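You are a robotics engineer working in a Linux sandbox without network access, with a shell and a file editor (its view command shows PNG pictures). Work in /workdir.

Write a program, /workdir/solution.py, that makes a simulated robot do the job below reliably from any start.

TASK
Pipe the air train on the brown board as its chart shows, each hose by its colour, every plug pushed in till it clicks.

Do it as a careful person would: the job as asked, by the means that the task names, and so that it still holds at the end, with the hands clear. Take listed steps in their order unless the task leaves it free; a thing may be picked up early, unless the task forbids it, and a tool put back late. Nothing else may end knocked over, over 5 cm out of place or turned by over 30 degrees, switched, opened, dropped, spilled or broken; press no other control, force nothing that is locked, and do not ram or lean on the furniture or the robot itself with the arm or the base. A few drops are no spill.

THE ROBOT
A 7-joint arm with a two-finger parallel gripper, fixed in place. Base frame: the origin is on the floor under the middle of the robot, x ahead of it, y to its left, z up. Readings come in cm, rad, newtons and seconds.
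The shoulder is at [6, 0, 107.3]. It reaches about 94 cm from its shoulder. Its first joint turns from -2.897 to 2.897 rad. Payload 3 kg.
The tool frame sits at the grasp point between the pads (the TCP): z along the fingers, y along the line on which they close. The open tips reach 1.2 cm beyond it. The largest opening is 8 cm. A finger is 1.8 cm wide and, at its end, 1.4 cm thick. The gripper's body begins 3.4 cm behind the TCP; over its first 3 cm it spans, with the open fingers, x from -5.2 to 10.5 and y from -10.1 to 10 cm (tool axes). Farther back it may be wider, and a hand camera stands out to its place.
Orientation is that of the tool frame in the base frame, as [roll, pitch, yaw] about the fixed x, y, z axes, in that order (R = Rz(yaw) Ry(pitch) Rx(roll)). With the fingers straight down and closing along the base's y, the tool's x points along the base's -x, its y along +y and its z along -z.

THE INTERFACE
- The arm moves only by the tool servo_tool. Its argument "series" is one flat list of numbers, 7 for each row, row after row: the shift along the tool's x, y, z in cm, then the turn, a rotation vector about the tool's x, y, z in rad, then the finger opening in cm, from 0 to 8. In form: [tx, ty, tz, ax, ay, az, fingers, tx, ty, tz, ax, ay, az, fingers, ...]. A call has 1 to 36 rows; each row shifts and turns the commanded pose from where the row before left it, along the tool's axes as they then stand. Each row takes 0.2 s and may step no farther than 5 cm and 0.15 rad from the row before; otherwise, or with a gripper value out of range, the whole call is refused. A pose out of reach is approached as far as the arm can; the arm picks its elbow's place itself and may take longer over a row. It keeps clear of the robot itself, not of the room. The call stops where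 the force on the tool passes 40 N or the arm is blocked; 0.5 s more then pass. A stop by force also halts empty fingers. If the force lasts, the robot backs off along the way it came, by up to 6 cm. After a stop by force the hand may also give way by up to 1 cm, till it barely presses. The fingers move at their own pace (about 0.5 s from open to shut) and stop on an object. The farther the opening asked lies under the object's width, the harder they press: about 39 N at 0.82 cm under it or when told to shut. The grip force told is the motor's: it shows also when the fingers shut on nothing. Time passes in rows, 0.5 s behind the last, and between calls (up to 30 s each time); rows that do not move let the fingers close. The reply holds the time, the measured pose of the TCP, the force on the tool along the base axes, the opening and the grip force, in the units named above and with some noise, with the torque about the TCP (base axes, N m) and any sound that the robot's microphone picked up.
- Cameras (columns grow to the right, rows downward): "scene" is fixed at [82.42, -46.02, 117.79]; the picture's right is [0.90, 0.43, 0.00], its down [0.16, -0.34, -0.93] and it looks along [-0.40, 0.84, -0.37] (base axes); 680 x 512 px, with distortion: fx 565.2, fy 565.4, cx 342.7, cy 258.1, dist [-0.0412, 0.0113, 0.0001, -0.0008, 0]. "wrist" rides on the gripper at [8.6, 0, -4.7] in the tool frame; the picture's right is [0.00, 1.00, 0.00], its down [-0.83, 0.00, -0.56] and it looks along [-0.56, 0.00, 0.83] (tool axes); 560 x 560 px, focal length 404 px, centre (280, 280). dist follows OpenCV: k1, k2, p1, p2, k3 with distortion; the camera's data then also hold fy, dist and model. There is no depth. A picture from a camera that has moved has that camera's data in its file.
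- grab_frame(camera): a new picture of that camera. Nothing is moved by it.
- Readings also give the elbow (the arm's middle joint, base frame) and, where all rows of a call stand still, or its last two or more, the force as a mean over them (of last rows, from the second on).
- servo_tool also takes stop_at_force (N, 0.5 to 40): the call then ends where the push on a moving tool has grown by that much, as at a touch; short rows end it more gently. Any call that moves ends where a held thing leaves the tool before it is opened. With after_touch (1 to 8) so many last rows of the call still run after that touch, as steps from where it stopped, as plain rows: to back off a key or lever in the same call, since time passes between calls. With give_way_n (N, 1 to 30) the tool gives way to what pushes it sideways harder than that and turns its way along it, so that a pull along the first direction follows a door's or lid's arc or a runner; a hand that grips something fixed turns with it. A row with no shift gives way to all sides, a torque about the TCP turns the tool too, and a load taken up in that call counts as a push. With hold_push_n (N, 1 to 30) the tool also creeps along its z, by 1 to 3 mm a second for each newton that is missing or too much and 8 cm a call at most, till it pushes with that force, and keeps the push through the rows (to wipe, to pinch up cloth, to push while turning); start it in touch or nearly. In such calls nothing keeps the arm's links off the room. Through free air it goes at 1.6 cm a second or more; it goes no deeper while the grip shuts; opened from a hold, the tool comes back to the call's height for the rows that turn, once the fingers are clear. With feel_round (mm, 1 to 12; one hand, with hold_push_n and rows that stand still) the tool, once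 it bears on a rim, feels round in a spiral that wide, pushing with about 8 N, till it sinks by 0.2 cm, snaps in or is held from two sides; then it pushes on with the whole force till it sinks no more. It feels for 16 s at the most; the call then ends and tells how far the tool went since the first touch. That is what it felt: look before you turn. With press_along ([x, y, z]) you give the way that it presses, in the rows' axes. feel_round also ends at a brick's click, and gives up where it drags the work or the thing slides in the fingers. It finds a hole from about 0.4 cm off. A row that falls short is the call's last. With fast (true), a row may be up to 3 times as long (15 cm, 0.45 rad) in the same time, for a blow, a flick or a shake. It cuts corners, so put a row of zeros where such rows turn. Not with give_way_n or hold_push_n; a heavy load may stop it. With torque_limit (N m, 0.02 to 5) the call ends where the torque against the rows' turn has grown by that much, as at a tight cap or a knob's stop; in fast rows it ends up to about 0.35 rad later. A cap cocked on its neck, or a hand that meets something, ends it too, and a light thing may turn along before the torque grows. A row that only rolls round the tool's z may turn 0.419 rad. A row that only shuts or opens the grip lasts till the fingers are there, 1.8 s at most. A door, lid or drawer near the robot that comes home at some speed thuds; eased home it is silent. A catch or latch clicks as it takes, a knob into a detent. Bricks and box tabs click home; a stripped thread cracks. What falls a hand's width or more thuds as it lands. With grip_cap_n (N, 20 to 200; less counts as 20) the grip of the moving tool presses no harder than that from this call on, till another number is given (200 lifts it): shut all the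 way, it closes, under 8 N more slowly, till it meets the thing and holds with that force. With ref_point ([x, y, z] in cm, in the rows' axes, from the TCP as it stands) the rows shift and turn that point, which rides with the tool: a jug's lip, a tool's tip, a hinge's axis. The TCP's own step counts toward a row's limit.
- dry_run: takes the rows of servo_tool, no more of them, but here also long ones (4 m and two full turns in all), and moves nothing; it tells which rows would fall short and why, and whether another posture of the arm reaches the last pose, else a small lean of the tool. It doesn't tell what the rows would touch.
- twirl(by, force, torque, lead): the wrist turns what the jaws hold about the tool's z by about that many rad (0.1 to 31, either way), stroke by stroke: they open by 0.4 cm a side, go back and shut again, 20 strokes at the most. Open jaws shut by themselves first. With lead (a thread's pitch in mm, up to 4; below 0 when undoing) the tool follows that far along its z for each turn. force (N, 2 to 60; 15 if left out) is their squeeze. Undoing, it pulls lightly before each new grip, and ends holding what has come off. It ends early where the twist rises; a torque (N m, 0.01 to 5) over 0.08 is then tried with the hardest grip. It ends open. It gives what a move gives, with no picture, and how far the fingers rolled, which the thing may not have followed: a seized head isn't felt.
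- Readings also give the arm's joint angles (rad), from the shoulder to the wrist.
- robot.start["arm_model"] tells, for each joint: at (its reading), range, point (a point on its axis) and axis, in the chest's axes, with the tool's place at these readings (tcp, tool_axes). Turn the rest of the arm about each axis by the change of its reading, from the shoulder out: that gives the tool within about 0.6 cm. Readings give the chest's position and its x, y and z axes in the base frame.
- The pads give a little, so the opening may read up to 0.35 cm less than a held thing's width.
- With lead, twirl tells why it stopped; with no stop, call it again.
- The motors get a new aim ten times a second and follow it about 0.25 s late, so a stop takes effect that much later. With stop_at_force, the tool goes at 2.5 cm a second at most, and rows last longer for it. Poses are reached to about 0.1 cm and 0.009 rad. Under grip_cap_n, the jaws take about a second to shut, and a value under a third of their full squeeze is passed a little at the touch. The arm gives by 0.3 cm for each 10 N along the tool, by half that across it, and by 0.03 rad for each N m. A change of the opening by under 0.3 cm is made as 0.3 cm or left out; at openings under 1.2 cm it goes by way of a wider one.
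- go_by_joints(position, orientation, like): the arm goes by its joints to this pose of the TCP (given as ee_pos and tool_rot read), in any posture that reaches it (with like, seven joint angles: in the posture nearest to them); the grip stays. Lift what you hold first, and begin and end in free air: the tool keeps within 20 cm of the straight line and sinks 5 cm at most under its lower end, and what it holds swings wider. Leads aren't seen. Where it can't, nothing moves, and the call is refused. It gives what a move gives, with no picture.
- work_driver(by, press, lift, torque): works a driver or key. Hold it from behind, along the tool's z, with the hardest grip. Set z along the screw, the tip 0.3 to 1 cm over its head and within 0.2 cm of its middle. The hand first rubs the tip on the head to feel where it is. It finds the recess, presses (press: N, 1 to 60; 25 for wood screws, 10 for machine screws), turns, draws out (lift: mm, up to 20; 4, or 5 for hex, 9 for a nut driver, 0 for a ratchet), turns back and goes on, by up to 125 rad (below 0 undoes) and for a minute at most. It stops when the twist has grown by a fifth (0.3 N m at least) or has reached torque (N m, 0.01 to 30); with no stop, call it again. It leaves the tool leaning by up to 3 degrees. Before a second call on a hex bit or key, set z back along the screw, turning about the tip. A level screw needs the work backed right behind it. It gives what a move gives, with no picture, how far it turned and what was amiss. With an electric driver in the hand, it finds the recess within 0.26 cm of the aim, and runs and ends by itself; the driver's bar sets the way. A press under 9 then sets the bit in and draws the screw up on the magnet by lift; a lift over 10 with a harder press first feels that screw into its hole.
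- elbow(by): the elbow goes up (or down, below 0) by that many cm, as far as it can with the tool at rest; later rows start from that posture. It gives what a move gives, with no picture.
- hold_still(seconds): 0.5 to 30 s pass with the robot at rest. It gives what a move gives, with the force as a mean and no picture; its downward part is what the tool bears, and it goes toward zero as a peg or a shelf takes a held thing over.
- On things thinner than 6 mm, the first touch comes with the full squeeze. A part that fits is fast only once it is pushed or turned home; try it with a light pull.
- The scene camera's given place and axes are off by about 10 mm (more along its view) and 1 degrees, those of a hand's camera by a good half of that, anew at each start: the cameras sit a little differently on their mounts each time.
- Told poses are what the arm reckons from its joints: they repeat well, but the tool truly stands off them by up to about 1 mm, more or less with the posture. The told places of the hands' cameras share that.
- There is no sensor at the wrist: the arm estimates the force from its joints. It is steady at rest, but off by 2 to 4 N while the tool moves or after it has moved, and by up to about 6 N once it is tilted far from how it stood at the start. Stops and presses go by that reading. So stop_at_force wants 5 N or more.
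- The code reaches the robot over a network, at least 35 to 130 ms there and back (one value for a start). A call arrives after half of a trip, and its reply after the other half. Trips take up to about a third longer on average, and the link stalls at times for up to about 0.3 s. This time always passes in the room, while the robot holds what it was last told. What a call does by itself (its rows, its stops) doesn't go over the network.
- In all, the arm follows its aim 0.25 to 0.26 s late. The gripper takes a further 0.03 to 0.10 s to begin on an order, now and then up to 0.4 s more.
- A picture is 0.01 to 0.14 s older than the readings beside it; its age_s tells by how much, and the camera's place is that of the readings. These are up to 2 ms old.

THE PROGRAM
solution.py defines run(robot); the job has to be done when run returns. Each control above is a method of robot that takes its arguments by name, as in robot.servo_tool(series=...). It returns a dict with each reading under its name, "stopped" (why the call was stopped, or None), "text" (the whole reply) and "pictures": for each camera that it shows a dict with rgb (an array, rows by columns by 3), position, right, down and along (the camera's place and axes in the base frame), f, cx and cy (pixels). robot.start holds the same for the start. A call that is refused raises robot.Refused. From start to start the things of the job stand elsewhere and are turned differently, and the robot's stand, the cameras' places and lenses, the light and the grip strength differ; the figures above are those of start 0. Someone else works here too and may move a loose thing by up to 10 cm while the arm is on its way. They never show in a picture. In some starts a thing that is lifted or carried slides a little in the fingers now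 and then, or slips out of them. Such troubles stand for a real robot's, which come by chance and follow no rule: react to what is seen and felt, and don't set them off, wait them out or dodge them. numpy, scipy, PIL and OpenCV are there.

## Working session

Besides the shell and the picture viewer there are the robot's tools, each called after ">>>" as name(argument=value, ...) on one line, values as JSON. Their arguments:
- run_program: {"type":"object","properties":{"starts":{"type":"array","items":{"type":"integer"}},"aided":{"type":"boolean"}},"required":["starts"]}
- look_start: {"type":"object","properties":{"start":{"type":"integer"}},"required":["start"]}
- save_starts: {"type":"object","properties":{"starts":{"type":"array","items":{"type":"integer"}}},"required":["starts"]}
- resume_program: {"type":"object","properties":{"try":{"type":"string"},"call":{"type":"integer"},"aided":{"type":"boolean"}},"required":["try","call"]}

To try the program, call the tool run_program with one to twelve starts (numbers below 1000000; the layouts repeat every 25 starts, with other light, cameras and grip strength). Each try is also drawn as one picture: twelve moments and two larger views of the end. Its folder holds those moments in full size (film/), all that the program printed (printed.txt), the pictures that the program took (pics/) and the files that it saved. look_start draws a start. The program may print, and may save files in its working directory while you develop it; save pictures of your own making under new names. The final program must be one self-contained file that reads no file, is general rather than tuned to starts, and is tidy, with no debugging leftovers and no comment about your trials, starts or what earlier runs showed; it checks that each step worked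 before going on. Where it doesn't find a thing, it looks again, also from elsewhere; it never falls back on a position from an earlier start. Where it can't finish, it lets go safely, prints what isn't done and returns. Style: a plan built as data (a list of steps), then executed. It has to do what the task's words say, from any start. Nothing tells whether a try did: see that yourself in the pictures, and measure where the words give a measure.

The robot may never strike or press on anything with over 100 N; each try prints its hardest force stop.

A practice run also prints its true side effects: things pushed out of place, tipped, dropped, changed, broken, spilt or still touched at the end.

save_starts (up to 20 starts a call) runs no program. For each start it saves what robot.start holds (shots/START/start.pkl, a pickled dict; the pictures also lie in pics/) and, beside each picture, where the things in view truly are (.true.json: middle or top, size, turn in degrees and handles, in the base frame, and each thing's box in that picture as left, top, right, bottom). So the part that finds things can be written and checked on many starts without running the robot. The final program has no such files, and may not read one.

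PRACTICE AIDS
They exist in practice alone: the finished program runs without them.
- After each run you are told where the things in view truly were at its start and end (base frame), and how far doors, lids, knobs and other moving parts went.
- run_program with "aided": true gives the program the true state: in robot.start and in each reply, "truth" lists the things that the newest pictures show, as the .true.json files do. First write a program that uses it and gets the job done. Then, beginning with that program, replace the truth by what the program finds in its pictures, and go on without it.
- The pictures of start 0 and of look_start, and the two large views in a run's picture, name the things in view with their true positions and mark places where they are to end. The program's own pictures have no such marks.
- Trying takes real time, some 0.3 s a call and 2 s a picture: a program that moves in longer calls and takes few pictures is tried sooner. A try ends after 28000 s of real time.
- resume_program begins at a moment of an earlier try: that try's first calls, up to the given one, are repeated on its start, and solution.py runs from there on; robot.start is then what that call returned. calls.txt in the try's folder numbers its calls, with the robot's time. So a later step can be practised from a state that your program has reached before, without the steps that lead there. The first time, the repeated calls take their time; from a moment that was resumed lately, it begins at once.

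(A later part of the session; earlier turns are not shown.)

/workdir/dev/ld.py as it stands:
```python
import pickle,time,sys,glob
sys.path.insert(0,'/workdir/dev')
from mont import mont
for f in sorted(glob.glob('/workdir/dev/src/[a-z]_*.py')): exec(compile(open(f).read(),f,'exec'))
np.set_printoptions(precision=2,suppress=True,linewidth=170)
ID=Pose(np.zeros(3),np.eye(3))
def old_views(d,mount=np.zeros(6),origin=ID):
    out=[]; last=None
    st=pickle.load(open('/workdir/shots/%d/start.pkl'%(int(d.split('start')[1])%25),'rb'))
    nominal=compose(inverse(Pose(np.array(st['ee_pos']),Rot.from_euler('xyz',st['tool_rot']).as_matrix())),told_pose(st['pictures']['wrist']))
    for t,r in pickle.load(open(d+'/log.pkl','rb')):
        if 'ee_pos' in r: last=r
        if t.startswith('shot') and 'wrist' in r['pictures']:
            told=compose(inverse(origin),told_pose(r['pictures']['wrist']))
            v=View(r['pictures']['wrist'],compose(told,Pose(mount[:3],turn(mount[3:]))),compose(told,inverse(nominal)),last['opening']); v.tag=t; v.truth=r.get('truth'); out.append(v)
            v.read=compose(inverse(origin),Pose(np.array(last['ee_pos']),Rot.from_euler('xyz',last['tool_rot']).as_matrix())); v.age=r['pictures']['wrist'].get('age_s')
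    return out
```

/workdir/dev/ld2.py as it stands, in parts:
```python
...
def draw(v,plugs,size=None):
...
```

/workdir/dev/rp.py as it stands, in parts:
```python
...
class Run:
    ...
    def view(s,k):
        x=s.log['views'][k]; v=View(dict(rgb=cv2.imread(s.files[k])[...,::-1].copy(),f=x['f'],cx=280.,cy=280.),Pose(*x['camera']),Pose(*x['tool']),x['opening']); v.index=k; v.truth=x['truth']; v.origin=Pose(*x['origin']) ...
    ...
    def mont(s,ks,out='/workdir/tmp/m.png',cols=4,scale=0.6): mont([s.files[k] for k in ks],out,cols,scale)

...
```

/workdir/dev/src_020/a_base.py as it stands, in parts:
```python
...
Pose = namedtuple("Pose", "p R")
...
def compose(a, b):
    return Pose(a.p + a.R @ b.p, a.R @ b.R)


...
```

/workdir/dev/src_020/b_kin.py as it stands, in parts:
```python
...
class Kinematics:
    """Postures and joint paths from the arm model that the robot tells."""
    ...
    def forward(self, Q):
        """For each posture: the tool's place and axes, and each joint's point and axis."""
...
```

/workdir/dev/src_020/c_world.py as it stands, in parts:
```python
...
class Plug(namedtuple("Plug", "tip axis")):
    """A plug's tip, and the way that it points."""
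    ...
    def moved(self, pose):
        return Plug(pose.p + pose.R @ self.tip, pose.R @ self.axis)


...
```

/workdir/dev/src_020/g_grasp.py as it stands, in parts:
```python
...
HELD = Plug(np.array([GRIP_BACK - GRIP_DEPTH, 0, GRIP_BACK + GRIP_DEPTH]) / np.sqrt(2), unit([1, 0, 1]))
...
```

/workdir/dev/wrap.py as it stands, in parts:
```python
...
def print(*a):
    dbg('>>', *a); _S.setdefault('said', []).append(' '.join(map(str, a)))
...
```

```bash
cd /workdir; cut -c1-200 runs/020_start2/dbg.txt | grep -v "clicked into" | head -90
```

```text
[  31 #30 v9] board [42.32 43.51 74.15] shoulder [  5.12 -56.43  33.15] mount [-0.29  0.43 -0.2 ]
[  60 #55 v17] survey {'red': [(True, 38), (True, 38)], 'yellow': [(True, 38), (True, 38)], 'green': [(True, 38), (True, 38)], 'blue': [(True, 38)], 'black': [(True, 38)]} {('blue', 'green')}
[  85 #65 v20] located red [17, 18, 19] (([5.9, -16.1, 0.8], [1.0, -0.01, -0.02]), 38, 1) (([6.8, -11.3, 0.7], [1.0, -0.01, -0.01]), 38, -1) err [0.3, 0.3]
[  85 #65 v20]  grasp [  5.93 -16.11   0.77] way [-0.02  0.   -1.  ] skew 0 slant 45 3.4 room 1.2 0s
[ 106 #78 v22]    other posture [ 1.25  0.03 -0.7   2.54  0.93  1.   -2.46] [ 0.86  0.03 -0.31  2.54  0.92  0.99 -2.46]
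[ 138 #94 v24]   into FOAM IN yaw -50 side 1 depths [0.23 0.97 0.94 1.54] off [ 0.05 -0.28]
[ 152 #107 v27] located red [24, 25, 26] (([29.6, -4.2, 4.9], [-0.11, 0.18, -0.98]), 16, 1) err [0.2]
[ 152 #107 v27]  grasp [29.57 -4.24  4.94] way [0.02 0.98 0.18] skew 0 slant 49 3.4 room 1.0 0s
[ 188 #134 v31]   into FLOW OUT yaw 0 side 0 depths [0.3  1.49] off [ 0.02 -0.03]
[ 203 #146 v34] located yellow [31, 32, 33] (([14.6, -17.0, 0.6], [-0.93, -0.36, -0.03]), 38, -1) (([13.6, -12.3, 0.7], [-0.93, -0.35, -0.04]), 38, 1) err [0.2, 0.2]
[ 203 #146 v34]  grasp [ 14.61 -17.     0.61] way [ 0.03  0.01 -1.  ] skew 0 slant 45 3.4 room 0.8 0s
[ 226 #159 v36]    refused go_by_joints it found no way there; nothing moved [-1.14 -0.08  1.62  2.89  0.07 -0.37  0.1 ] [-1.19  0.6   1.34  2.78 -0.1  -0.27 -0.86]
[ 245 #173 v38]   into FOAM OUT yaw 50 side -1 depths [0.26 1.47] off [ 0.01 -0.08]
[ 260 #186 v41] located yellow [38, 39, 40] (([25.1, -3.6, 6.0], [0.18, 0.2, -0.96]), 15, -1) err [0.3]
[ 260 #186 v41]  grasp [25.14 -3.6   6.02] way [-0.04  0.98  0.19] skew 0 slant 45 3.4 room 0.9 0s
[ 281 #203 v44]    held [1.96 0.01 3.15] change [0.24 0.01 0.18] th 45.4 w 1.4
[ 284 #206 v45]    held [1.75 0.01 2.98] change [-0.21  0.   -0.17] th 45.4 w 1.4
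[ 292 #211 v45]   into TRAP IN yaw 10 side 0 depths [0.38 1.45] off [-0.   -0.01]
[ 307 #223 v48] located green [45, 46, 47] (([51.1, -13.0, 0.8], [0.4, -0.92, -0.0]), 38, -1) (([46.4, -14.2, 0.8], [0.4, -0.92, -0.01]), 38, 1) err [0.3, 0.3]
[ 307 #223 v48]  grasp [ 51.09 -13.02   0.79] way [-0.  0. -1.] skew 0 slant 45 3.4 room 1.2 1s
[ 317 #229 v49]    ! servo_tool [] stopped in row 6: the arm was blocked (forearm on something outside); the commanded pose is now the measured o [0.0, -3.5, 0.0] w 3.42
[ 319 #229 v49] >> pipe the green hose: the open hand stopped short of its grasp
[ 335 #242 v52] located green [49, 50, 51] (([51.1, -13.0, 0.7], [0.4, -0.92, -0.0]), 38, -1) (([46.3, -14.2, 0.7], [0.4, -0.92, -0.01]), 38, 1) err [0.2, 0.3]
[ 335 #242 v52]  grasp [ 51.07 -13.     0.72] way [-0.  0. -1.] skew 0 slant 45 3.4 room 1.1 0s
[ 345 #248 v53]    ! servo_tool [] stopped in row 5: the arm was blocked (forearm on something outside); the commanded pose is now the measured o [0.7, -2.4, 0.6] w 3.46
[ 347 #248 v53] >> pipe the green hose: the open hand stopped short of its grasp
[ 361 #261 v56] located green [53, 54, 55] (([51.1, -13.0, 0.7], [0.4, -0.92, 0.0]), 38, -1) (([46.4, -14.2, 0.8], [0.4, -0.92, 0.0]), 38, 1) err [0.3, 0.3]
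[ 361 #261 v56]  grasp [ 51.08 -13.01   0.74] way [ 0. -0. -1.] skew 0 slant 45 3.4 room 1.1 0s
[ 370 #267 v57]    ! servo_tool [] stopped in row 6: the arm was blocked (forearm on something outside); the commanded pose is now the measured o [-0.4, -3.0, 0.8] w 3.46
[ 372 #267 v57] >> pipe the green hose: the open hand stopped short of its grasp
[ 386 #280 v60] located green [57, 58, 59] (([51.1, -13.0, 0.7], [0.4, -0.92, -0.0]), 38, -1) (([46.4, -14.2, 0.7], [0.4, -0.92, -0.02]), 38, 1) err [0.2, 0.3]
[ 386 #280 v60]  grasp [ 51.09 -13.01   0.69] way [-0.  0. -1.] skew 0 slant 45 3.4 room 1.1 0s
[ 396 #286 v61]    ! servo_tool [] stopped in row 6: the arm was blocked (forearm on something outside); the commanded pose is now the measured o [-0.7, -3.5, 0.1] w 3.46
[ 397 #286 v61] >> pipe the green hose: the open hand stopped short of its grasp
[ 411 #299 v64] located green [61, 62, 63] (([51.1, -13.0, 0.7], [0.4, -0.92, 0.0]), 38, -1) (([46.4, -14.2, 0.7], [0.4, -0.92, -0.0]), 38, 1) err [0.2, 0.3]
[ 411 #299 v64]  grasp [ 51.08 -13.     0.71] way [ 0. -0. -1.] skew 0 slant 45 3.4 room 1.1 0s
[ 421 #305 v65]    ! servo_tool [] stopped in row 6: the arm was blocked (forearm on something outside); the commanded pose is now the measured o [-0.8, -3.6, 1.0] w 3.42
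[ 422 #305 v65] >> pipe the green hose: the open hand stopped short of its grasp
[ 436 #318 v68] located blue [65, 66, 67] (([49.4, -3.4, 0.8], [-0.37, -0.93, -0.03]), 38, -1) err [0.3] truth [[49.3, -3.5, 0.5], [45.1, -1.0, 0.5]]
[ 436 #318 v68] >> pipe the blue hose: the hand can't bring the blue hose to a better place
[ 473 #327 v71] located blue [68, 69, 70] (([49.3, -3.4, 0.8], [-0.37, -0.93, -0.01]), 38, -1) err [0.3] truth [[49.3, -3.5, 0.5], [45.1, -1.0, 0.5]]
[ 473 #327 v71] >> pipe the blue hose: the hand can't bring the blue hose to a better place
[ 511 #336 v74] located blue [71, 72, 73] (([49.4, -3.4, 0.7], [-0.37, -0.93, 0.0]), 38, -1) err [0.3] truth [[49.3, -3.5, 0.5], [45.1, -1.0, 0.5]]
[ 511 #336 v74] >> pipe the blue hose: the hand can't bring the blue hose to a better place
[ 549 #345 v77] located blue [74, 75, 76] (([49.4, -3.4, 0.7], [-0.37, -0.93, 0.0]), 38, -1) err [0.3] truth [[49.3, -3.5, 0.5], [45.1, -1.0, 0.5]]
[ 549 #345 v77] >> pipe the blue hose: the hand can't bring the blue hose to a better place
[ 587 #354 v80] located blue [77, 78, 79] (([49.4, -3.3, 0.7], [-0.37, -0.93, 0.01]), 38, -1) err [0.3] truth [[49.3, -3.5, 0.5], [45.1, -1.0, 0.5]]
[ 587 #354 v80] >> pipe the blue hose: the hand can't bring the blue hose to a better place
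[ 634 #367 v83] located black [80, 81, 82] (([-30.0, -8.0, 0.7], [0.02, -1.0, 0.0]), 38, 1) err [0.3]
[ 634 #367 v83]  grasp [-30.03  -8.     0.75] way [ 0. -0. -1.] skew 0 slant 45 3.4 room 1.1 0s
[ 671 #395 v87]   into DRYER IN yaw 0 side 0 depths [0.29 1.45] off [-0.02 -0.01]
[ 674 #397 v87]    refused go_by_joints it found no way there; nothing moved [-0.9   0.94  1.35  2.54 -2.42  0.56  1.55] [-1.55  1.28  1.85  2.84 -1.54  0.92  0.65]
[ 728 #430 v93]    stands? yellow FOAM OUT False [90, 91, 92]
[ 728 #430 v93] >> check the yellow hose: the yellow plug doesn't stand in FOAM OUT
[ 739 #439 v96] located yellow [93, 94, 95] (([29.2, 0.2, 12.8], [0.19, -0.08, -0.98]), 38, 1) err [0.1]
[ 739 #439 v96]  grasp [29.21  0.18 12.79] way [ 0.01  1.   -0.07] skew 0 slant 45 2.4 room 0.3 0s
[ 755 #450 v98]    held [ 0.97 -0.06  3.81] change [-0.83 -0.03  0.84] th 45.2 w 1.48
[ 755 #451 v98]    ! servo_tool ['heard: pop']  [1.4, 0.8, -1.3] w 1.48
[ 760 #455 v99]    held [1.67 0.06 3.19] change [ 0.7   0.12 -0.62] th 45.5 w 1.48
[ 787 #467 v100]   into FOAM OUT yaw 0 side 0 depths [0.25 0.89 0.88 0.93 1.03 1.54] off [-0.01  0.46]
[ 812 #488 v106] located green [103, 104, 105] (([51.1, -13.0, 0.8], [0.4, -0.92, -0.0]), 38, -1) (([46.4, -14.2, 0.8], [0.4, -0.92, -0.01]), 38, 1) err [0.3, 0.3]
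[ 812 #488 v106]  grasp [ 51.09 -13.03   0.76] way [-0.  0. -1.] skew 0 slant 45 3.4 room 1.1 0s
[ 841 #509 v110]    held [2.37 0.1  3.41] change [0.64 0.01 0.45] th 45.4 w 1.4
[ 876 #521 v110] >> check the green hose: the green plug doesn't click in METER IN
[ 888 #528 v110]   into METER IN yaw 50 side -1 depths [0.74 0.84 0.84 0.88 0.88 0.89 0.85 0.98 0.9  1.12 6.7 ] off [ -1.96 -22.55]
[ 901 #540 v113] located green [110, 111, 112] (([50.9, -12.7, 2.4], [0.36, -0.92, 0.13]), 38, -1) (([51.3, -13.2, 0.9], [0.69, -0.73, 0.05]), 38, 1) err [0.3, 0.3]
[ 901 #540 v113]  grasp [ 50.9  -12.72   2.39] way [ 0.05 -0.12 -0.99] skew 0 slant 45 3.4 room 1.7 0s
[ 965 #574 v117] >> check the green hose: the green plug doesn't click in METER IN
[ 980 #582 v117]   into METER IN yaw 50 side -1 depths [0.28 0.77 0.83 0.77 0.76 0.84 0.85 0.78 0.95 1.37 6.05] off [ -1.45 -21.24]
[ 994 #595 v120] located green [117, 118, 119] (([52.2, -12.9, 0.9], [0.71, -0.7, 0.07]), 38, 1) (([50.8, -12.5, 2.3], [0.33, -0.92, 0.19]), 38, -1) err [0.3, 0.2]
[ 994 #595 v120]  grasp [ 50.84 -12.53   2.32] way [ 0.06 -0.18 -0.98] skew 0 slant 40 3.4 room 1.3 1s
[1025 #617 v124] >> check the green hose: the green plug doesn't sit right in the fingers
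[1040 #625 v124]   into METER IN yaw 50 side -1 depths [6.13] off [ -1.44 -21.08]
[1053 #638 v127] located blue [124, 125, 126] (([49.3, -3.4, 0.8], [-0.38, -0.92, 0.0]), 33, -1) (([45.2, -0.9, 0.7], [-0.36, -0.93, -0.01]), 38, 1) err [0.3, 0.3]
[1053 #638 v127]  MOVE arc 34 [51.23  1.43  0.32] z [ 0.    0.42 -0.91] by [ 4.5 -4.5  0. ] turn 72 top 6 6s
[1100 #666 v131] located blue [128, 129, 130] (([46.6, -12.5, 0.8], [0.19, -0.98, -0.01]), 38, 1) (([58.9, -7.0, 0.8], [0.7, -0.71, 0.04]), 38, -1) err [0.3, 0.3]
[1100 #666 v131]  grasp [ 46.57 -12.49   0.76] way [-0.1  -0.01 -0.99] skew 8 slant 35 3.4 room 0.4 2s
[1141 #693 v135]   into FLOW IN yaw -40 side 1 depths [0.47 1.48] off [-0.01 -0.04]
[1155 #705 v138] located blue [135, 136, 137] (([4.6, -3.0, 3.5], [-0.17, 0.15, -0.97]), 16, 1) err [0.2]
[1155 #705 v138]  grasp [ 4.58 -3.03  3.51] way [0.02 0.99 0.14] skew -16 slant 51 3.4 room 0.6 2s
[1177 #718 v140]    held [1.36 0.15 3.31] change [-0.    0.26 -0.02] th 54.0 w 1.4
[1194 #733 v142]   into DRYER OUT yaw 0 side 0 depths [0.51 1.48] off [-0.04 -0.04]
[1246 #765 v148] >> not done: green in TRAP OUT, green in METER IN
```

```bash
cd /workdir; cut -c1-200 runs/020_start5/dbg.txt | grep -v "clicked into" | head -70
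```

```text
[  32 #29 v9] board [42.29 50.6  74.  ] shoulder [ 10.1  -61.46  33.32] mount [ 0.28 -0.23 -1.55]
[  61 #54 v17] survey {'red': [(True, 38), (True, 38)], 'yellow': [(True, 38), (True, 38)], 'green': [(True, 38), (True, 38)], 'blue': [(True, 38), (True, 38)], 'black': [(True, 38)]} set()
[  89 #64 v20] located red [17, 18, 19] (([9.0, -17.7, 0.8], [1.0, -0.09, -0.01]), 38, 1) (([10.2, -13.0, 0.7], [1.0, -0.09, -0.0]), 38, -1) err [0.1, 0.1]
[  89 #64 v20]  grasp [  8.97 -17.72   0.77] way [-0.01  0.   -1.  ] skew 0 slant 45 3.4 room 1.1 0s
[ 103 #73 v22]    held [1.77 0.2  2.96] change [-0.03  0.24 -0.02] th 45.3 w 1.4
[ 138 #95 v24]   into FOAM IN yaw -50 side 1 depths [0.02 0.76 0.75 0.88 0.93 1.52] off [ 0.06 -0.09]
[ 153 #108 v27] located red [24, 25, 26] (([30.1, -3.4, 5.3], [-0.12, 0.18, -0.98]), 16, -1) err [0.1]
[ 153 #108 v27]  grasp [30.13 -3.42  5.26] way [0.13 0.98 0.17] skew 0 slant 45 3.4 room 0.4 0s
[ 173 #121 v29]    held [1.55 0.1  2.82] change [-0.2   0.11 -0.18] th 44.8 w 1.4
[ 197 #138 v31]   into FLOW OUT yaw 0 side 0 depths [0.64 0.65 1.18] off [-0.02 -0.26]
[ 211 #150 v34] located yellow [31, 32, 33] (([24.0, -12.0, 0.8], [-0.95, 0.32, -0.02]), 38, 1) (([21.7, -16.3, 0.8], [-0.95, 0.32, -0.02]), 38, -1) err [0.2, 0.1]
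[ 211 #150 v34]  grasp [ 21.71 -16.28   0.84] way [ 0.02 -0.01 -1.  ] skew 0 slant 45 3.4 room 1.2 0s
[ 227 #160 v36]    held [1.58 0.17 2.95] change [-0.16  0.2  -0.14] th 44.9 w 1.41
[ 230 #162 v36]    refused go_by_joints it found no way there; nothing moved [-0.8   0.49  1.18  2.48 -0.43  0.52  1.81] [-1.08 -0.19  1.69  2.44 -0.29  0.7   1.92]
[ 246 #172 v38]    held [2.07 0.17 2.45] change [ 0.48 -0.   -0.51] th 45.3 w 1.41
[ 259 #179 v38]   into FOAM OUT yaw 0 side 1 depths [0.6  0.6  1.13] off [ 0.01 -0.45]
[ 289 #201 v44] located yellow [41, 42, 43] (([25.3, 4.3, 5.5], [-0.42, -0.0, 0.91]), 38, 1) err [0.9] truth [[29.6, -0.1, 12.1], [25.0, 4.2, 6.4]]
[ 289 #201 v44] >> pipe the yellow hose: the hand can't bring the yellow hose to a better place
[ 323 #222 v50] located yellow [47, 48, 49] (([25.2, 4.3, 5.4], [0.1, 0.14, -0.99]), 38, 1) err [1.0] truth [[29.6, -0.1, 12.1], [25.0, 4.2, 6.4]]
[ 323 #222 v50] >> pipe the yellow hose: the hand can't bring the yellow hose to a better place
[ 357 #243 v56] located yellow [53, 54, 55] (([25.0, 4.4, 6.4], [0.09, 0.0, -1.0]), 38, 1) err [0.2]
[ 357 #243 v56] >> pipe the yellow hose: the hand can't bring the yellow hose to a better place
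[ 391 #264 v62] located yellow [59, 60, 61] (([25.0, 4.4, 6.9], [-0.21, 0.18, 0.96]), 38, -1) err [0.5] truth [[29.6, -0.1, 12.1], [25.0, 4.2, 6.4]]
[ 391 #264 v62] >> pipe the yellow hose: the hand can't bring the yellow hose to a better place
[ 410 #275 v65] located yellow [62, 63, 64] (([28.3, -3.2, 3.7], [-0.16, -0.88, 0.44]), 11, -1) err [8.6] truth [[29.6, -0.1, 12.1], [25.0, 4.2, 6.4]]
[ 410 #275 v65] >> pipe the yellow hose: the hand can't bring the yellow hose to a better place
[ 424 #285 v68] located green [65, 66, 67] (([62.0, -6.8, 0.9], [0.3, -0.95, 0.01]), 38, -1) (([57.2, -7.5, 0.9], [0.3, -0.95, -0.0]), 38, 1) err [0.2, 0.3]
[ 424 #285 v68]  grasp [57.17 -7.54  0.92] way [ 0.1   0.04 -0.99] skew 0 slant 35 3.4 room 1.1 0s
[ 437 #294 v70]    held [2.38 0.24 2.79] change [0.12 0.25 0.1 ] th 35.0 w 1.36
[ 477 #314 v72]   into METER IN yaw 0 side 1 depths [0.07 0.59 0.56 0.62 1.16] off [-0.01 -0.57]
[ 492 #326 v75] located green [72, 73, 74] (([41.6, 0.1, 3.8], [-0.21, 0.04, -0.98]), 38, -1) err [0.3]
[ 492 #326 v75]  grasp [41.59  0.08  3.76] way [-0.8   0.57  0.19] skew 0 slant 54 2.4 room 0.5 2s
[ 504 #333 v76] >> pipe the green hose: the fingers closed to 0.00 cm
[ 520 #346 v79] located green [76, 77, 78] (([41.7, 0.4, 3.5], [-0.21, 0.04, -0.98]), 38, -1) err [0.1]
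[ 520 #346 v79]  MOVE arc 5 [43.26  0.56 10.54] z [-0.01  1.   -0.02] by [-10.96  -7.56  -0.44] turn 0 top 13 0s
[ 563 #377 v83] located green [80, 81, 82] (([42.0, 0.6, 3.3], [-0.21, 0.04, -0.98]), 38, -1) err [0.1]
[ 563 #377 v83]  grasp [41.96  0.56  3.26] way [-0.62  0.77  0.17] skew 0 slant 54 2.4 room 0.3 2s
[ 577 #386 v85]    held [0.59 0.07 3.83] change [-0.67  0.06  0.55] th 54.0 w 1.36
[ 603 #405 v87]   into TRAP OUT yaw -10 side 0 depths [0.19 1.01 0.99 1.52] off [0.   0.16]
[ 620 #420 v90] located blue [87, 88, 89] (([49.1, -1.6, 0.8], [0.38, -0.93, -0.02]), 38, -1) (([44.3, -2.4, 0.7], [0.35, -0.94, -0.01]), 38, 1) err [0.1, 0.1]
[ 620 #420 v90]  MOVE arc -2 [48.96 -1.3   0.77] z [-0.17  0.4  -0.9 ] by [12.01 -5.99  0.  ] turn 48 top 6 1s
[ 655 #443 v94] located blue [91, 92, 93] (([50.5, -16.0, 0.7], [0.43, -0.9, 0.0]), 38, 1) (([61.2, -7.6, 0.7], [0.89, -0.46, -0.01]), 38, -1) err [0.1, 0.1]
[ 655 #443 v94]  grasp [61.17 -7.55  0.66] way [-0.01  0.   -1.  ] skew 0 slant 45 3.4 room 1.1 0s
[ 662 #449 v95]    ! servo_tool [] stopped in row 3: the arm was blocked (forearm on something outside); the commanded pose is now the measured o [-4.8, -0.4, 0.8] w 3.4
[ 665 #450 v95]    ! servo_tool [] stopped in row 4: the arm was blocked (forearm on something outside); the commanded pose is now the measured o [-2.6, -0.9, 1.1] w 3.4
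[ 667 #450 v95] >> pipe the blue hose: the open hand stopped short of its grasp
[ 681 #463 v98] located blue [95, 96, 97] (([50.5, -16.0, 0.7], [0.43, -0.9, -0.0]), 38, 1) (([61.1, -7.5, 0.7], [0.89, -0.46, -0.02]), 38, -1) err [0.1, 0.1]
[ 681 #463 v98]  grasp [61.13 -7.55  0.7 ] way [-0.02  0.01 -1.  ] skew 0 slant 45 3.4 room 1.1 0s
[ 688 #468 v99]    ! servo_tool [] stopped in row 3: the arm was blocked (forearm on something outside); the commanded pose is now the measured o [-3.8, 0.3, 0.5] w 3.44
[ 692 #469 v99]    ! servo_tool [] stopped in row 9: the arm was blocked (forearm on something outside); the commanded pose is now the measured o [-2.8, -0.8, 1.8] w 3.44
[ 694 #469 v99] >> pipe the blue hose: the open hand stopped short of its grasp
[ 708 #482 v102] located blue [99, 100, 101] (([50.5, -16.0, 0.7], [0.43, -0.9, 0.0]), 38, 1) (([61.2, -7.5, 0.7], [0.88, -0.47, 0.01]), 38, -1) err [0.1, 0.1]
[ 708 #482 v102]  grasp [61.16 -7.53  0.66] way [ 0.01 -0.   -1.  ] skew 0 slant 45 3.4 room 1.1 0s
[ 715 #488 v103]    ! servo_tool [] stopped in row 3: the arm was blocked (forearm on something outside); the commanded pose is now the measured o [-3.0, -0.7, 0.5] w 3.39
[ 719 #489 v103]    ! servo_tool [] stopped in row 9: the arm was blocked (forearm on something outside); the commanded pose is now the measured o [-2.3, -0.3, 0.9] w 3.39
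[ 722 #489 v103] >> pipe the blue hose: the open hand stopped short of its grasp
[ 738 #503 v106] located blue [103, 104, 105] (([50.5, -16.0, 0.7], [0.43, -0.9, 0.01]), 38, 1) (([61.1, -7.5, 0.7], [0.89, -0.46, -0.01]), 38, -1) err [0.1, 0.1]
[ 738 #503 v106]  grasp [61.14 -7.52  0.68] way [-0.01  0.01 -1.  ] skew 0 slant 45 3.4 room 1.1 0s
[ 747 #509 v107]    ! servo_tool [] stopped in row 3: the arm was blocked (forearm on something outside); the commanded pose is now the measured o [-3.4, 0.2, 2.1] w 3.36
[ 749 #509 v107] >> pipe the blue hose: the open hand stopped short of its grasp
[ 763 #522 v110] located blue [107, 108, 109] (([50.5, -16.0, 0.8], [0.43, -0.9, 0.0]), 38, 1) (([61.1, -7.6, 0.7], [0.89, -0.46, -0.01]), 38, -1) err [0.1, 0.1]
[ 763 #522 v110]  grasp [61.13 -7.56  0.73] way [-0.01  0.01 -1.  ] skew 0 slant 45 3.4 room 1.1 0s
[ 772 #528 v111]    ! servo_tool [] stopped in row 3: the arm was blocked (forearm on something outside); the commanded pose is now the measured o [-2.8, -0.2, 0.7] w 3.44
[ 774 #528 v111] >> pipe the blue hose: the open hand stopped short of its grasp
[ 796 #545 v114] located black [111, 112, 113] (([-28.4, -9.9, 0.7], [-0.11, -0.99, 0.02]), 38, 1) err [0.1]
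[ 796 #545 v114]  grasp [-28.4   -9.85   0.73] way [-0.   -0.02 -1.  ] skew 0 slant 45 3.4 room 1.0 0s
[ 846 #578 v118]   into DRYER IN yaw 0 side 0 depths [0.58 0.57 0.59 0.66 1.18] off [-0.02  0.24]
[ 901 #619 v130] located yellow [127, 128, 129] (None, 48, 1) err [] truth [[29.6, -0.1, 12.1], [25.0, 4.2, 6.4]]
[ 901 #619 v130] >> check the yellow hose: the hand can't bring the yellow hose to a better place
[ 946 #649 v139] located yellow [136, 137, 138] (([24.8, 4.5, 7.7], [-0.16, 0.18, 0.97]), 38, -1) err [1.3] truth [[29.6, -0.1, 12.1], [25.0, 4.2, 6.4]]
```

```bash
cd /workdir; cat > tmp/a1.py <<'E'
exec(open('/workdir/dev/rp.py').read())
import re
for name,calls in [('020_start0',[231]),('020_start2',[229,248]),('020_start5',[449,450,468])]:
    R=Run(name)
    L=open(R.d+'/calls.txt').read().split('\n')
    for c in calls:
        for l in L:
            if re.match(r'\s*(%d|%d|%d)\b'%(c-2,c-1,c),l): print(l[:200])
E
python tmp/a1.py; ls runs/020_start2; ls runs/020_start2/film | head -30; cat dev/ld2.py
```

```text
229 320.6 s grab_frame
230 323.3 s servo_tool
231 325.0 s servo_tool
227 314.4 s grab_frame
228 316.9 s servo_tool
229 319.0 s servo_tool
246 342.6 s grab_frame
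247 345.1 s servo_tool
248 346.8 s servo_tool
447 662.5 s hold_still
448 662.6 s grab_frame
449 665.1 s servo_tool
448 662.6 s grab_frame
449 665.1 s servo_tool
450 667.0 s servo_tool
466 688.1 s hold_still
467 688.1 s grab_frame
468 691.6 s servo_tool
calls.txt
dbg.txt
film
film.png
log.pkl
pics
printed.txt
solution.py
00_0s.png
01_37s.png
02_82s.png
03_141s.png
04_198s.png
05_274s.png
06_379s.png
07_579s.png
08_764s.png
09_941s.png
10_1106s.png
11_1245s.png
exec(open('/workdir/dev/ld.py').read())
def draw(v,plugs,size=None):
    im=np.ascontiguousarray(v.rgb[...,::-1]); k=1
    if size:
        c=np.clip(v.project(plugs[0].at(2.4))[0].astype(int)-size//2,0,560-size); k=400/size
        im=cv2.resize(im[c[1]:c[1]+size,c[0]:c[0]+size],(400,400),interpolation=cv2.INTER_CUBIC)
    else: c=np.zeros(2)
    for p in plugs:
        for x in v.project(outline(p,v)[0])[0]: cv2.circle(im,tuple((((x-c+0.5)*k-0.5)*8).astype(int).tolist()),6,(255,255,0),-1,cv2.LINE_AA,3)
    return im
def truth_plugs(v,origin,colour):
    return [origin.R.T@(np.array(t['centre'])-origin.p) for t in v.truth if t['name']==colour+' hose plug']
```

View /workdir/runs/020_start2/film.png

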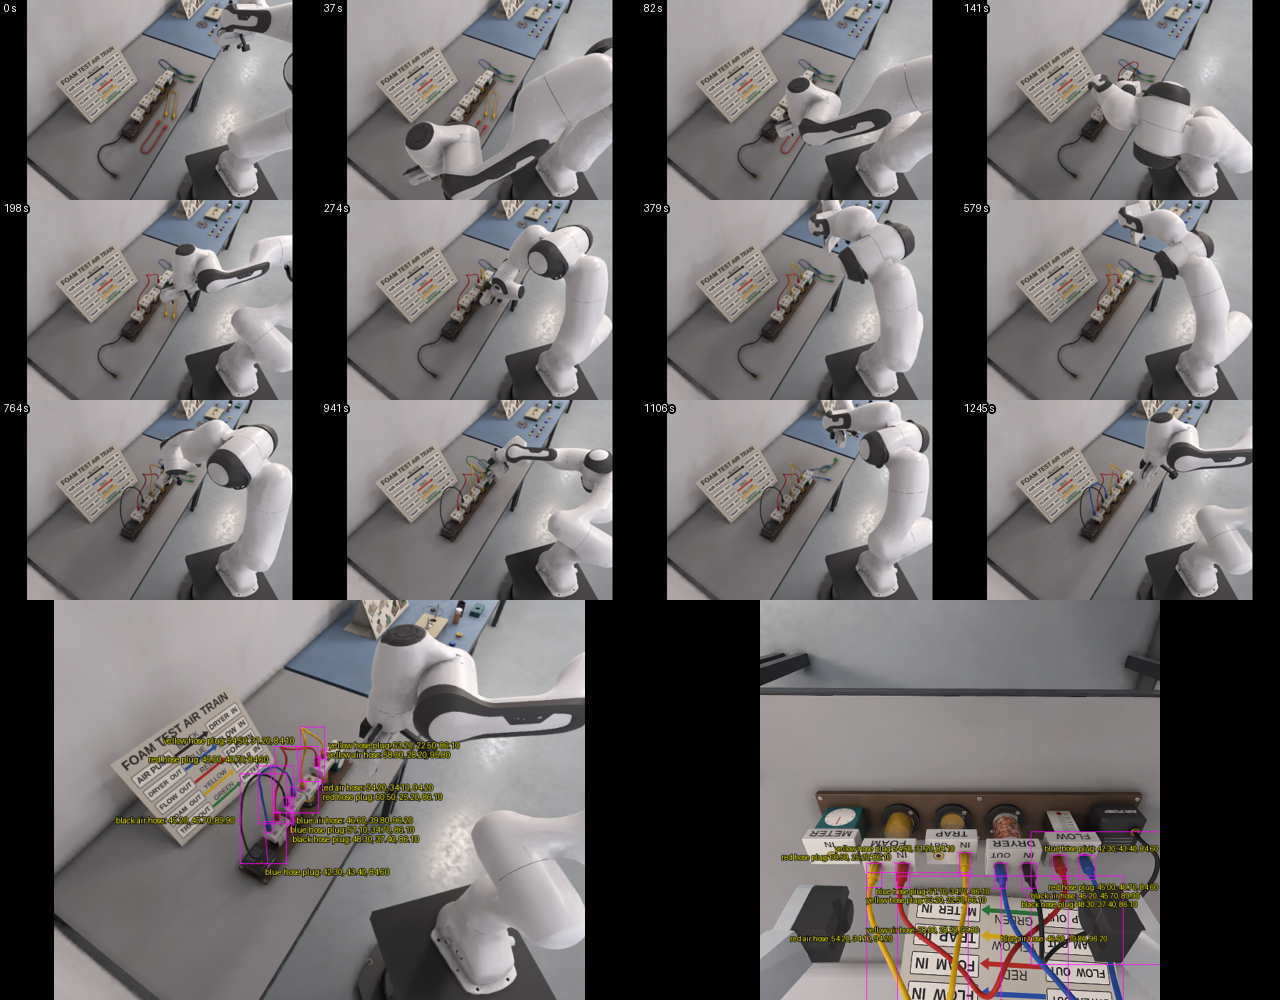

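```bash
cd /workdir; cat > tmp/a1.py <<'E'
exec(open('/workdir/dev/rp.py').read())
np.set_printoptions(precision=2,suppress=True,linewidth=200)
for name,vs in [('020_start0',[48,52]),('020_start2',[48,52,106]),('020_start5',[94,98,68])]:
    R=Run(name)
    for k in vs:
        x=R.log['views'][k]; o=Pose(*x['origin']); tool=Pose(*x['tool']); K=Kinematics(R.start,o)
        pos=compose(o,tool).p
        js=[j for j in R.log['joints'] if j[2] is not None]
        cand=[j for j in js if np.linalg.norm(np.array(j[1]['position'])-pos)<0.12]
        for j in cand[:1]:
            q=np.array(j[2]); p,Rr,P,A=K.forward(q)
            print(name,k,'q',q,'tcp',p[0],'z',Rr[0][:,2],'x',Rr[0][:,0]); print('    elbow',P[0,3],'wrist',P[0,5],'P6',P[0,6],'sh',P[0,1], 'P4',P[0,4])
E
python tmp/a1.py
```

```text
020_start0 48 q [ 0.94  1.14 -0.9   1.51  0.13  1.   -1.48] tcp [57.7  -4.08  7.82] z [ 0.47 -0.48 -0.74] x [ 0.62 -0.41  0.66]
    elbow [ 16.63 -24.82  41.68] wrist [43.05 -1.27 24.66] P6 [53.02  0.71 15.25] sh [ 14.94 -56.32  33.23] P4 [43.05 -1.27 24.66]
020_start0 52 q [ 0.94  1.14 -0.9   1.51  0.13  1.   -1.48] tcp [57.7  -4.08  7.82] z [ 0.47 -0.48 -0.74] x [ 0.62 -0.41  0.66]
    elbow [ 16.63 -24.82  41.68] wrist [43.05 -1.27 24.66] P6 [53.02  0.71 15.25] sh [ 14.94 -56.32  33.23] P4 [43.05 -1.27 24.66]
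020_start2 48 q [ 0.76  1.06 -0.78  1.51 -0.01  1.19 -1.05] tcp [ 50.65 -12.04   7.65] z [ 0.29 -0.65 -0.71] x [ 0.28 -0.65  0.71]
    elbow [ 11.78 -26.22  43.59] wrist [38.97 -4.52 25.34] P6 [47.78 -5.56 14.7 ] sh [  5.12 -56.43  33.15] P4 [38.97 -4.52 25.34]
020_start2 52 q [ 0.75  1.05 -0.78  1.51 -0.01  1.19 -1.05] tcp [ 50.68 -12.18   7.53] z [ 0.28 -0.65 -0.71] x [ 0.28 -0.65  0.71]
    elbow [ 11.84 -26.25  43.65] wrist [39.07 -4.7  25.29] P6 [47.85 -5.72 14.62] sh [  5.12 -56.43  33.15] P4 [39.07 -4.7  25.29]
020_start2 106 q [ 0.31  0.86 -0.19  1.49 -0.53  1.28 -0.76] tcp [ 50.81 -12.19   7.67] z [ 0.28 -0.64 -0.71] x [ 0.29 -0.65  0.7 ]
    elbow [ 19.88 -31.13  47.57] wrist [41.2  -5.45 26.86] P6 [47.98 -5.75 14.78] sh [  5.12 -56.43  33.15] P4 [41.2  -5.45 26.86]
020_start5 94 q [ 0.84  1.24 -0.93  1.43  0.13  0.75 -1.58] tcp [60.4  -7.07  7.63] z [ 0.62 -0.33 -0.71] x [ 0.63 -0.33  0.7 ]
    elbow [ 15.04 -29.65  38.87] wrist [43.42 -8.11 22.35] P6 [54.19 -3.82 14.76] sh [ 10.1  -61.46  33.32] P4 [43.42 -8.11 22.35]
020_start5 98 q [ 0.79  1.18 -0.85  1.45 -0.    0.73 -1.52] tcp [60.42 -7.19  7.67] z [ 0.62 -0.32 -0.72] x [ 0.64 -0.33  0.69]
    elbow [ 16.18 -30.17  40.46] wrist [43.9  -8.63 22.86] P6 [54.24 -4.03 14.87] sh [ 10.1  -61.46  33.32] P4 [43.9  -8.63 22.86]
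020_start5 68 q [-0.17  1.24  0.77  0.98 -1.19  1.66 -0.48] tcp [56.34 -6.91  7.93] z [ 0.26 -0.52 -0.82] x [ 0.19 -0.8   0.57]
    elbow [ 32.71 -38.37  38.09] wrist [48.61 -3.69 28.8 ] P6 [53.77 -1.74 16.09] sh [ 10.1  -61.46  33.32] P4 [48.61 -3.69 28.8 ]
```

```bash
cd /workdir; cat > tmp/a2.py <<'E'
exec(open('/workdir/dev/rp.py').read())
np.set_printoptions(precision=2,suppress=True,linewidth=200)
R=Run('020_start2')
ims=[]
for e in R.log['events']:
    if e[0]=='held' and e[2] in (107,108,109,114,115,116,121,122,123):
        v=R.view(e[2]); h=Plug(*e[4]); print(e[2],e[1],h.tip,h.axis,v.opening)
        ims.append(draw(v,[h.moved(v.tool)],330))
while len(ims)%3: ims.append(ims[0]*0)
cv2.imwrite('tmp/m.png',np.vstack([np.hstack(ims[i:i+3]) for i in range(0,len(ims),3)]))
print(R.view(109).truth[:3])
E
python tmp/a2.py
```

```text
107 green [1.73 0.09 2.96] [0.7  0.01 0.71] 1.4
108 green [1.73 0.09 2.96] [0.7  0.01 0.71] 1.4
109 green [2.37 0.1  3.41] [0.7  0.   0.71] 1.4
114 green [1.74 0.07 2.89] [0.71 0.01 0.7 ] 1.4
115 green [1.73 0.06 2.88] [0.71 0.   0.7 ] 1.4
116 green [1.74 0.06 2.89] [0.71 0.   0.7 ] 1.4
121 green [1.97 0.06 2.88] [0.77 0.   0.64] 1.4
122 green [1.9  0.06 2.82] [0.77 0.01 0.64] 1.4
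[{'name': 'blue air hose', 'centre': [84.5, 12.9, 74.4], 'corners': [[76.8, 7.1, 74.7], [92.2, 14.8, 74.3], [90.8, 17.5, 74.3], [75.7, 11.8, 74.7]], 'top_z': 74.7}, {'name': 'blue hose plug', 'centre': [74.7, 6.1, 74.7], 'size': [1.5, 1.5, 4.8], 'yaw': -74.0, 'tilt': 90, 'foot_top_z': [74.0, 75.5]}, {'name': 'blue hose plug', 'centre': [73.5, 10.9, 74.7], 'size': [1.5, 1.5, 4.8], 'yaw': -75.0, 'tilt': 90, 'foot_top_z': [74.0, 75.5]}]
```

View /workdir/tmp/m.png

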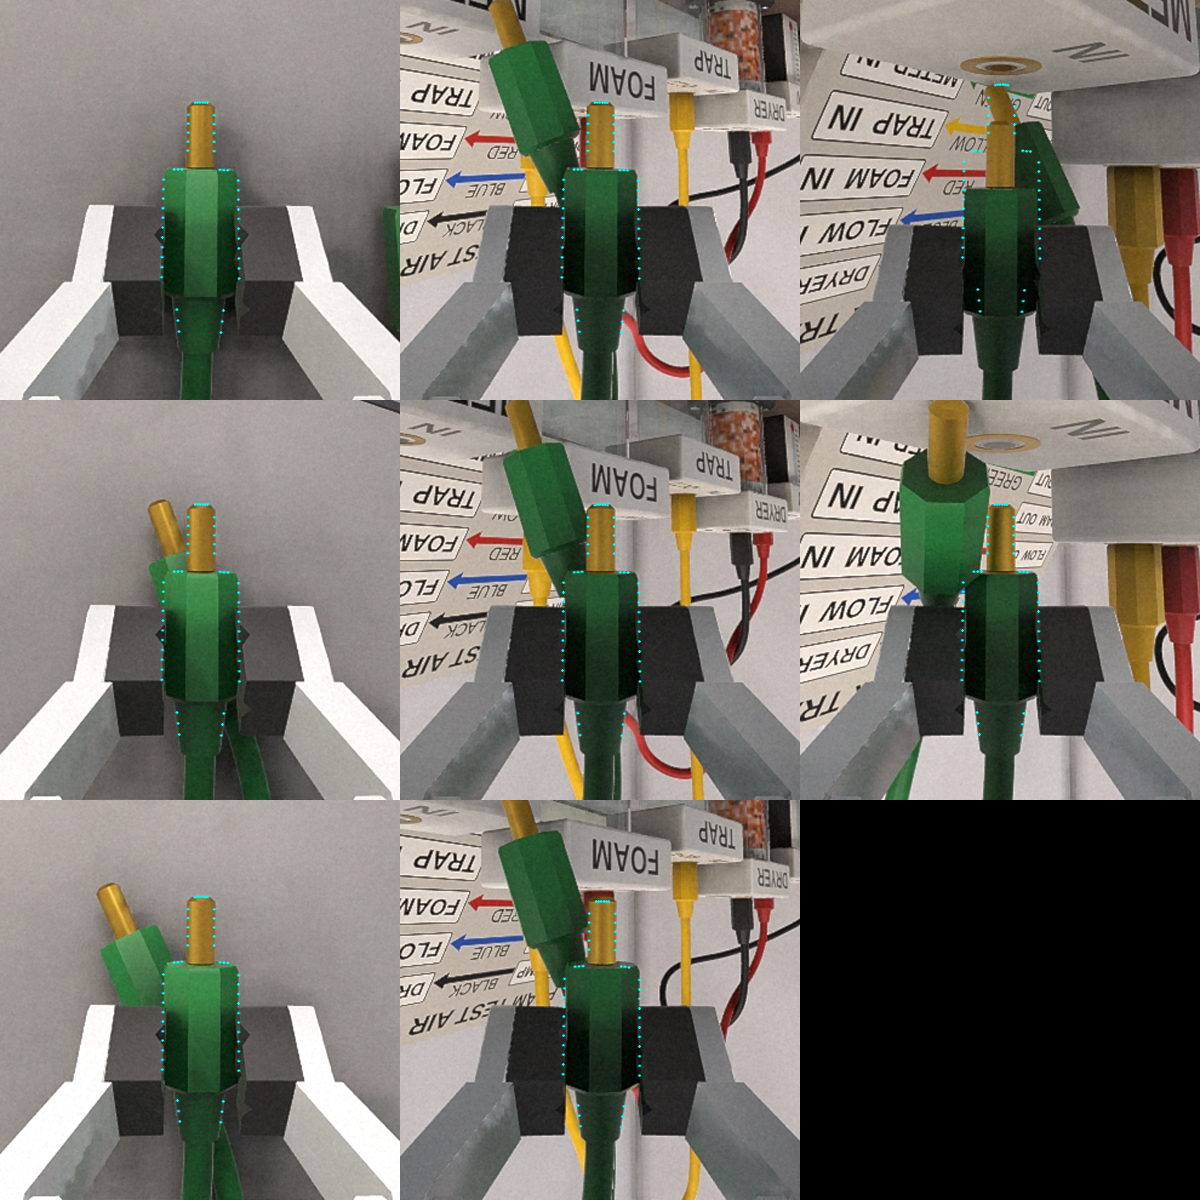

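```bash
cd /workdir; python - <<'E'
exec(open('/workdir/dev/rp.py').read())
R=Run('020_start2')
a=cv2.imread(R.d+'/film/09_941s.png'); print(a.shape)
h,w=a.shape[:2]
c=cv2.resize(a[int(.1*h):int(.55*h),int(.35*w):int(.75*w)],(640,560),interpolation=cv2.INTER_CUBIC)
cv2.imwrite('tmp/m.png',np.hstack([c,cv2.imread(R.files[115])]))
for k in (108,109,115,116,122,123):
    v=R.view(k); o=v.origin
    print(k,v.tool.p.round(1),[( (o.R.T@(np.array(t['centre'])-o.p)).round(1).tolist(), t.get('tilt'), [(o.R.T@(np.array(c)-o.p)).round(0).tolist() for c in t.get('corners',[])], t.get('top_z')) for t in v.truth if t['name'].startswith('green')])
E
```

```text
(400, 640, 3)
108 [36.9 -9.  15. ] [([37.6, -7.2, 22.9], None, [[38.0, -9.0, 28.0], [41.0, -5.0, 29.0], [41.0, -4.0, 26.0], [35.0, -8.0, 17.0]], 104.6), ([36.1, -8.4, 13.9], 1, [], None), ([36.3, -6.4, 11.2], 21, [], None)]
109 [36.9 -0.6 13.6] [([37.3, 0.1, 22.2], None, [[34.0, -2.0, 18.0], [41.0, 1.0, 29.0], [40.0, 3.0, 25.0], [34.0, -0.0, 13.0]], 103.8), ([36.2, 0.0, 12.5], 0, [], None), ([34.4, 0.6, 11.1], 25, [], None)]
115 [36.9 -9.1 15. ] [([37.6, -6.9, 23.0], None, [[36.0, -8.0, 16.0], [41.0, -5.0, 29.0], [40.0, -4.0, 26.0], [35.0, -8.0, 17.0]], 104.7), ([36.2, -8.5, 14.0], 2, [], None), ([36.2, -6.8, 11.2], 19, [], None)]
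116 [36.8 -0.5 13.6] [([36.7, 4.5, 20.7], None, [[36.0, 0.0, 15.0], [40.0, 7.0, 25.0], [37.0, 7.0, 28.0], [36.0, 0.0, 15.0]], 102.0), ([36.1, 0.1, 12.6], 1, [], None), ([38.0, -0.1, 10.5], 50, [], None)]
122 [36.9 -9.1 15. ] [([37.6, -6.9, 22.9], None, [[36.0, -8.0, 16.0], [41.0, -5.0, 29.0], [41.0, -4.0, 27.0], [35.0, -8.0, 17.0]], 104.6), ([36.1, -8.4, 13.9], 1, [], None), ([36.3, -6.7, 11.2], 18, [], None)]
123 [37.  -0.6 13.6] [([37.3, 4.5, 20.2], None, [[37.0, 0.0, 12.0], [41.0, 8.0, 25.0], [38.0, 8.0, 27.0], [36.0, 0.0, 15.0]], 101.3), ([36.2, 0.1, 12.5], 1, [], None), ([38.5, -1.1, 10.4], 55, [], None)]
```

View /workdir/tmp/m.png

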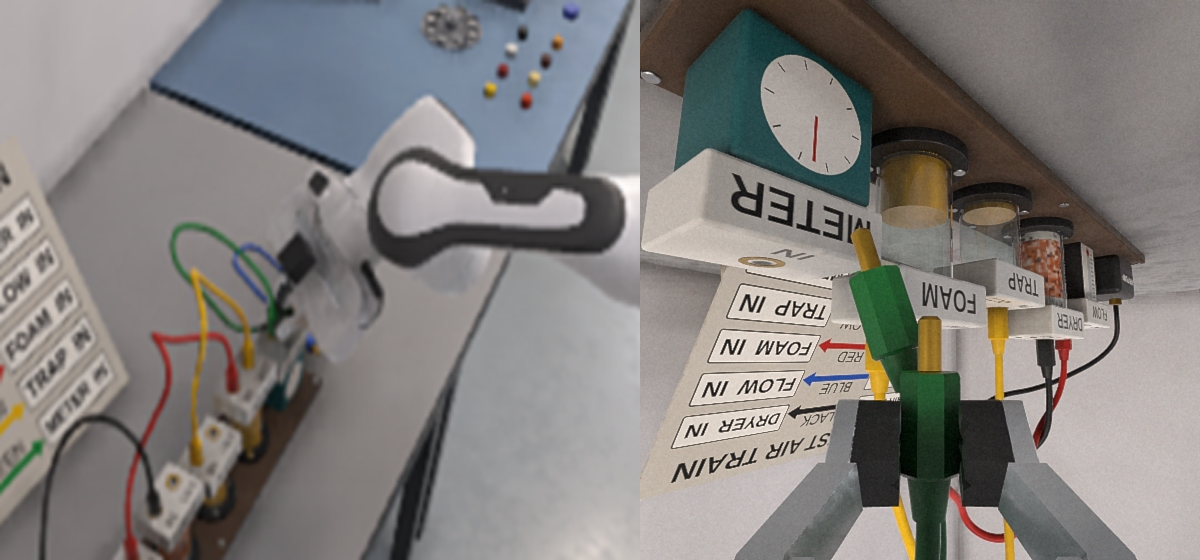

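```bash
cd /workdir; cat > tmp/a3.py <<'E'
exec(open('/workdir/dev/rp.py').read())
np.set_printoptions(precision=2,suppress=True,linewidth=200)
def carry(name,k):
    R=Run(name); x=R.log['views'][k]; o=Pose(*x['origin']); K=Kinematics(R.start,o)
    a=Pose(*x['tool']); b=Pose(*R.log['views'][k+1]['tool'])
    js=[j for j in R.log['joints'] if j[2] is not None]
    end=[i for i,j in enumerate(js) if np.linalg.norm(np.array(j[1]['position'])-compose(o,b).p)<0.15][0]
    i=end
    while np.linalg.norm(K.forward(js[i][0])[0][0]-a.p)>4.6 and end-i<25: i-=1
    print(name,k)
    for j in js[i:end+1]:
        for t in (0.5,1):
            q=np.array(j[0])*(1-t)+t*np.array(j[2]); p,Rr,_,_=K.forward(q); ax=Rr[0]@HELD.axis; y=Rr[0][:,1]
            print('  p',p[0].round(0),'pitch %4.0f'%np.degrees(np.arcsin(-ax[2])),'y up %4.0f'%np.degrees(np.arcsin(y[2])),'yaw %4.0f'%np.degrees(np.arctan2(-y[1],-y[0])), q if t==1 else '')
carry('020_start2',107); carry('020_start5',35)
R=Run('020_start5'); R.mont([35,36,37,38],cols=4,scale=0.6)
for k in (36,37,38):
    v=R.view(k); o=v.origin
    print(k,v.tool.p.round(1),[( (o.R.T@(np.array(t['centre'])-o.p)).round(1).tolist(), t.get('tilt'), [(o.R.T@(np.array(c)-o.p)).round(0).tolist() for c in t.get('corners',[])]) for t in v.truth if t['name'].startswith('yellow')])
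E
python tmp/a3.py
```

```text
020_start2 107
  p [ 51. -13.   6.] pitch   11 y up    2 yaw   23 
  p [ 51. -12.   8.] pitch   22 y up    1 yaw   23 [-0.04  0.7   0.12  1.69 -0.52  1.   -0.79]
  p [ 50. -12.   8.] pitch   34 y up    2 yaw   23 
  p [ 51. -12.  10.] pitch   45 y up    1 yaw   23 [-0.47  0.64  0.49  1.86 -0.42  0.76 -0.94]
  p [ 50. -12.  10.] pitch   56 y up    2 yaw   24 
  p [ 51. -12.  13.] pitch   67 y up    0 yaw   24 [-0.88  0.73  0.84  1.97 -0.25  0.59 -1.19]
  p [ 50. -12.  13.] pitch   77 y up    2 yaw   24 
  p [ 51. -12.  15.] pitch   89 y up    0 yaw   24 [-1.18  0.96  1.11  2.02 -0.13  0.53 -1.41]
  p [ 44. -11.  15.] pitch   89 y up    1 yaw   37 
  p [ 37. -11.  15.] pitch   89 y up    0 yaw   50 [-1.21  0.97  1.22  2.18 -0.2   0.72 -1.6 ]
  p [ 37. -10.  15.] pitch   90 y up    0 yaw   50 
  p [37. -9. 15.] pitch   90 y up   -0 yaw   50 [-1.14  0.99  1.21  2.13 -0.2   0.71 -1.58]
020_start5 35
  p [ 23. -16.   9.] pitch   15 y up   -1 yaw -108 
  p [ 23. -16.  13.] pitch   31 y up    1 yaw -108 [-0.8   0.49  1.18  2.48 -0.43  0.52  1.81]
  p [ 25. -14.  13.] pitch   36 y up   21 yaw  -65 
  p [ 27. -12.  15.] pitch   57 y up   24 yaw  -16 [-0.97  0.71  1.19  2.48 -0.7   0.18  0.31]
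  p [ 28. -10.  16.] pitch   70 y up   16 yaw   19 
  p [30. -9. 17.] pitch   90 y up   -0 yaw   50 [-1.1   1.26  1.34  2.24 -0.74  0.62 -1.03]
36 [30.3 -9.  16.9] [([30.8, -0.6, 18.8], None, [[30.0, -9.0, 18.0], [32.0, 5.0, 22.0], [30.0, 6.0, 21.0], [30.0, -9.0, 18.0]]), ([29.7, -8.6, 15.9], 2, []), ([32.3, -3.2, 5.2], 19, [])]
37 [29.8 -1.  15.5] [([25.9, 5.5, 21.4], None, [[30.0, -0.0, 17.0], [30.0, -0.0, 17.0], [24.0, 10.0, 27.0], [22.0, 9.0, 25.0]]), ([29.8, -0.4, 14.4], 1, []), ([25.7, 4.1, 8.5], 14, [])]
38 [ 35.4 -14.5  17.6] [([25.5, 5.5, 19.3], None, [[30.0, -0.0, 14.0], [30.0, -0.0, 14.0], [23.0, 10.0, 25.0], [22.0, 9.0, 23.0]]), ([29.6, -0.1, 12.1], 1, []), ([25.0, 4.2, 6.4], 14, [])]
```

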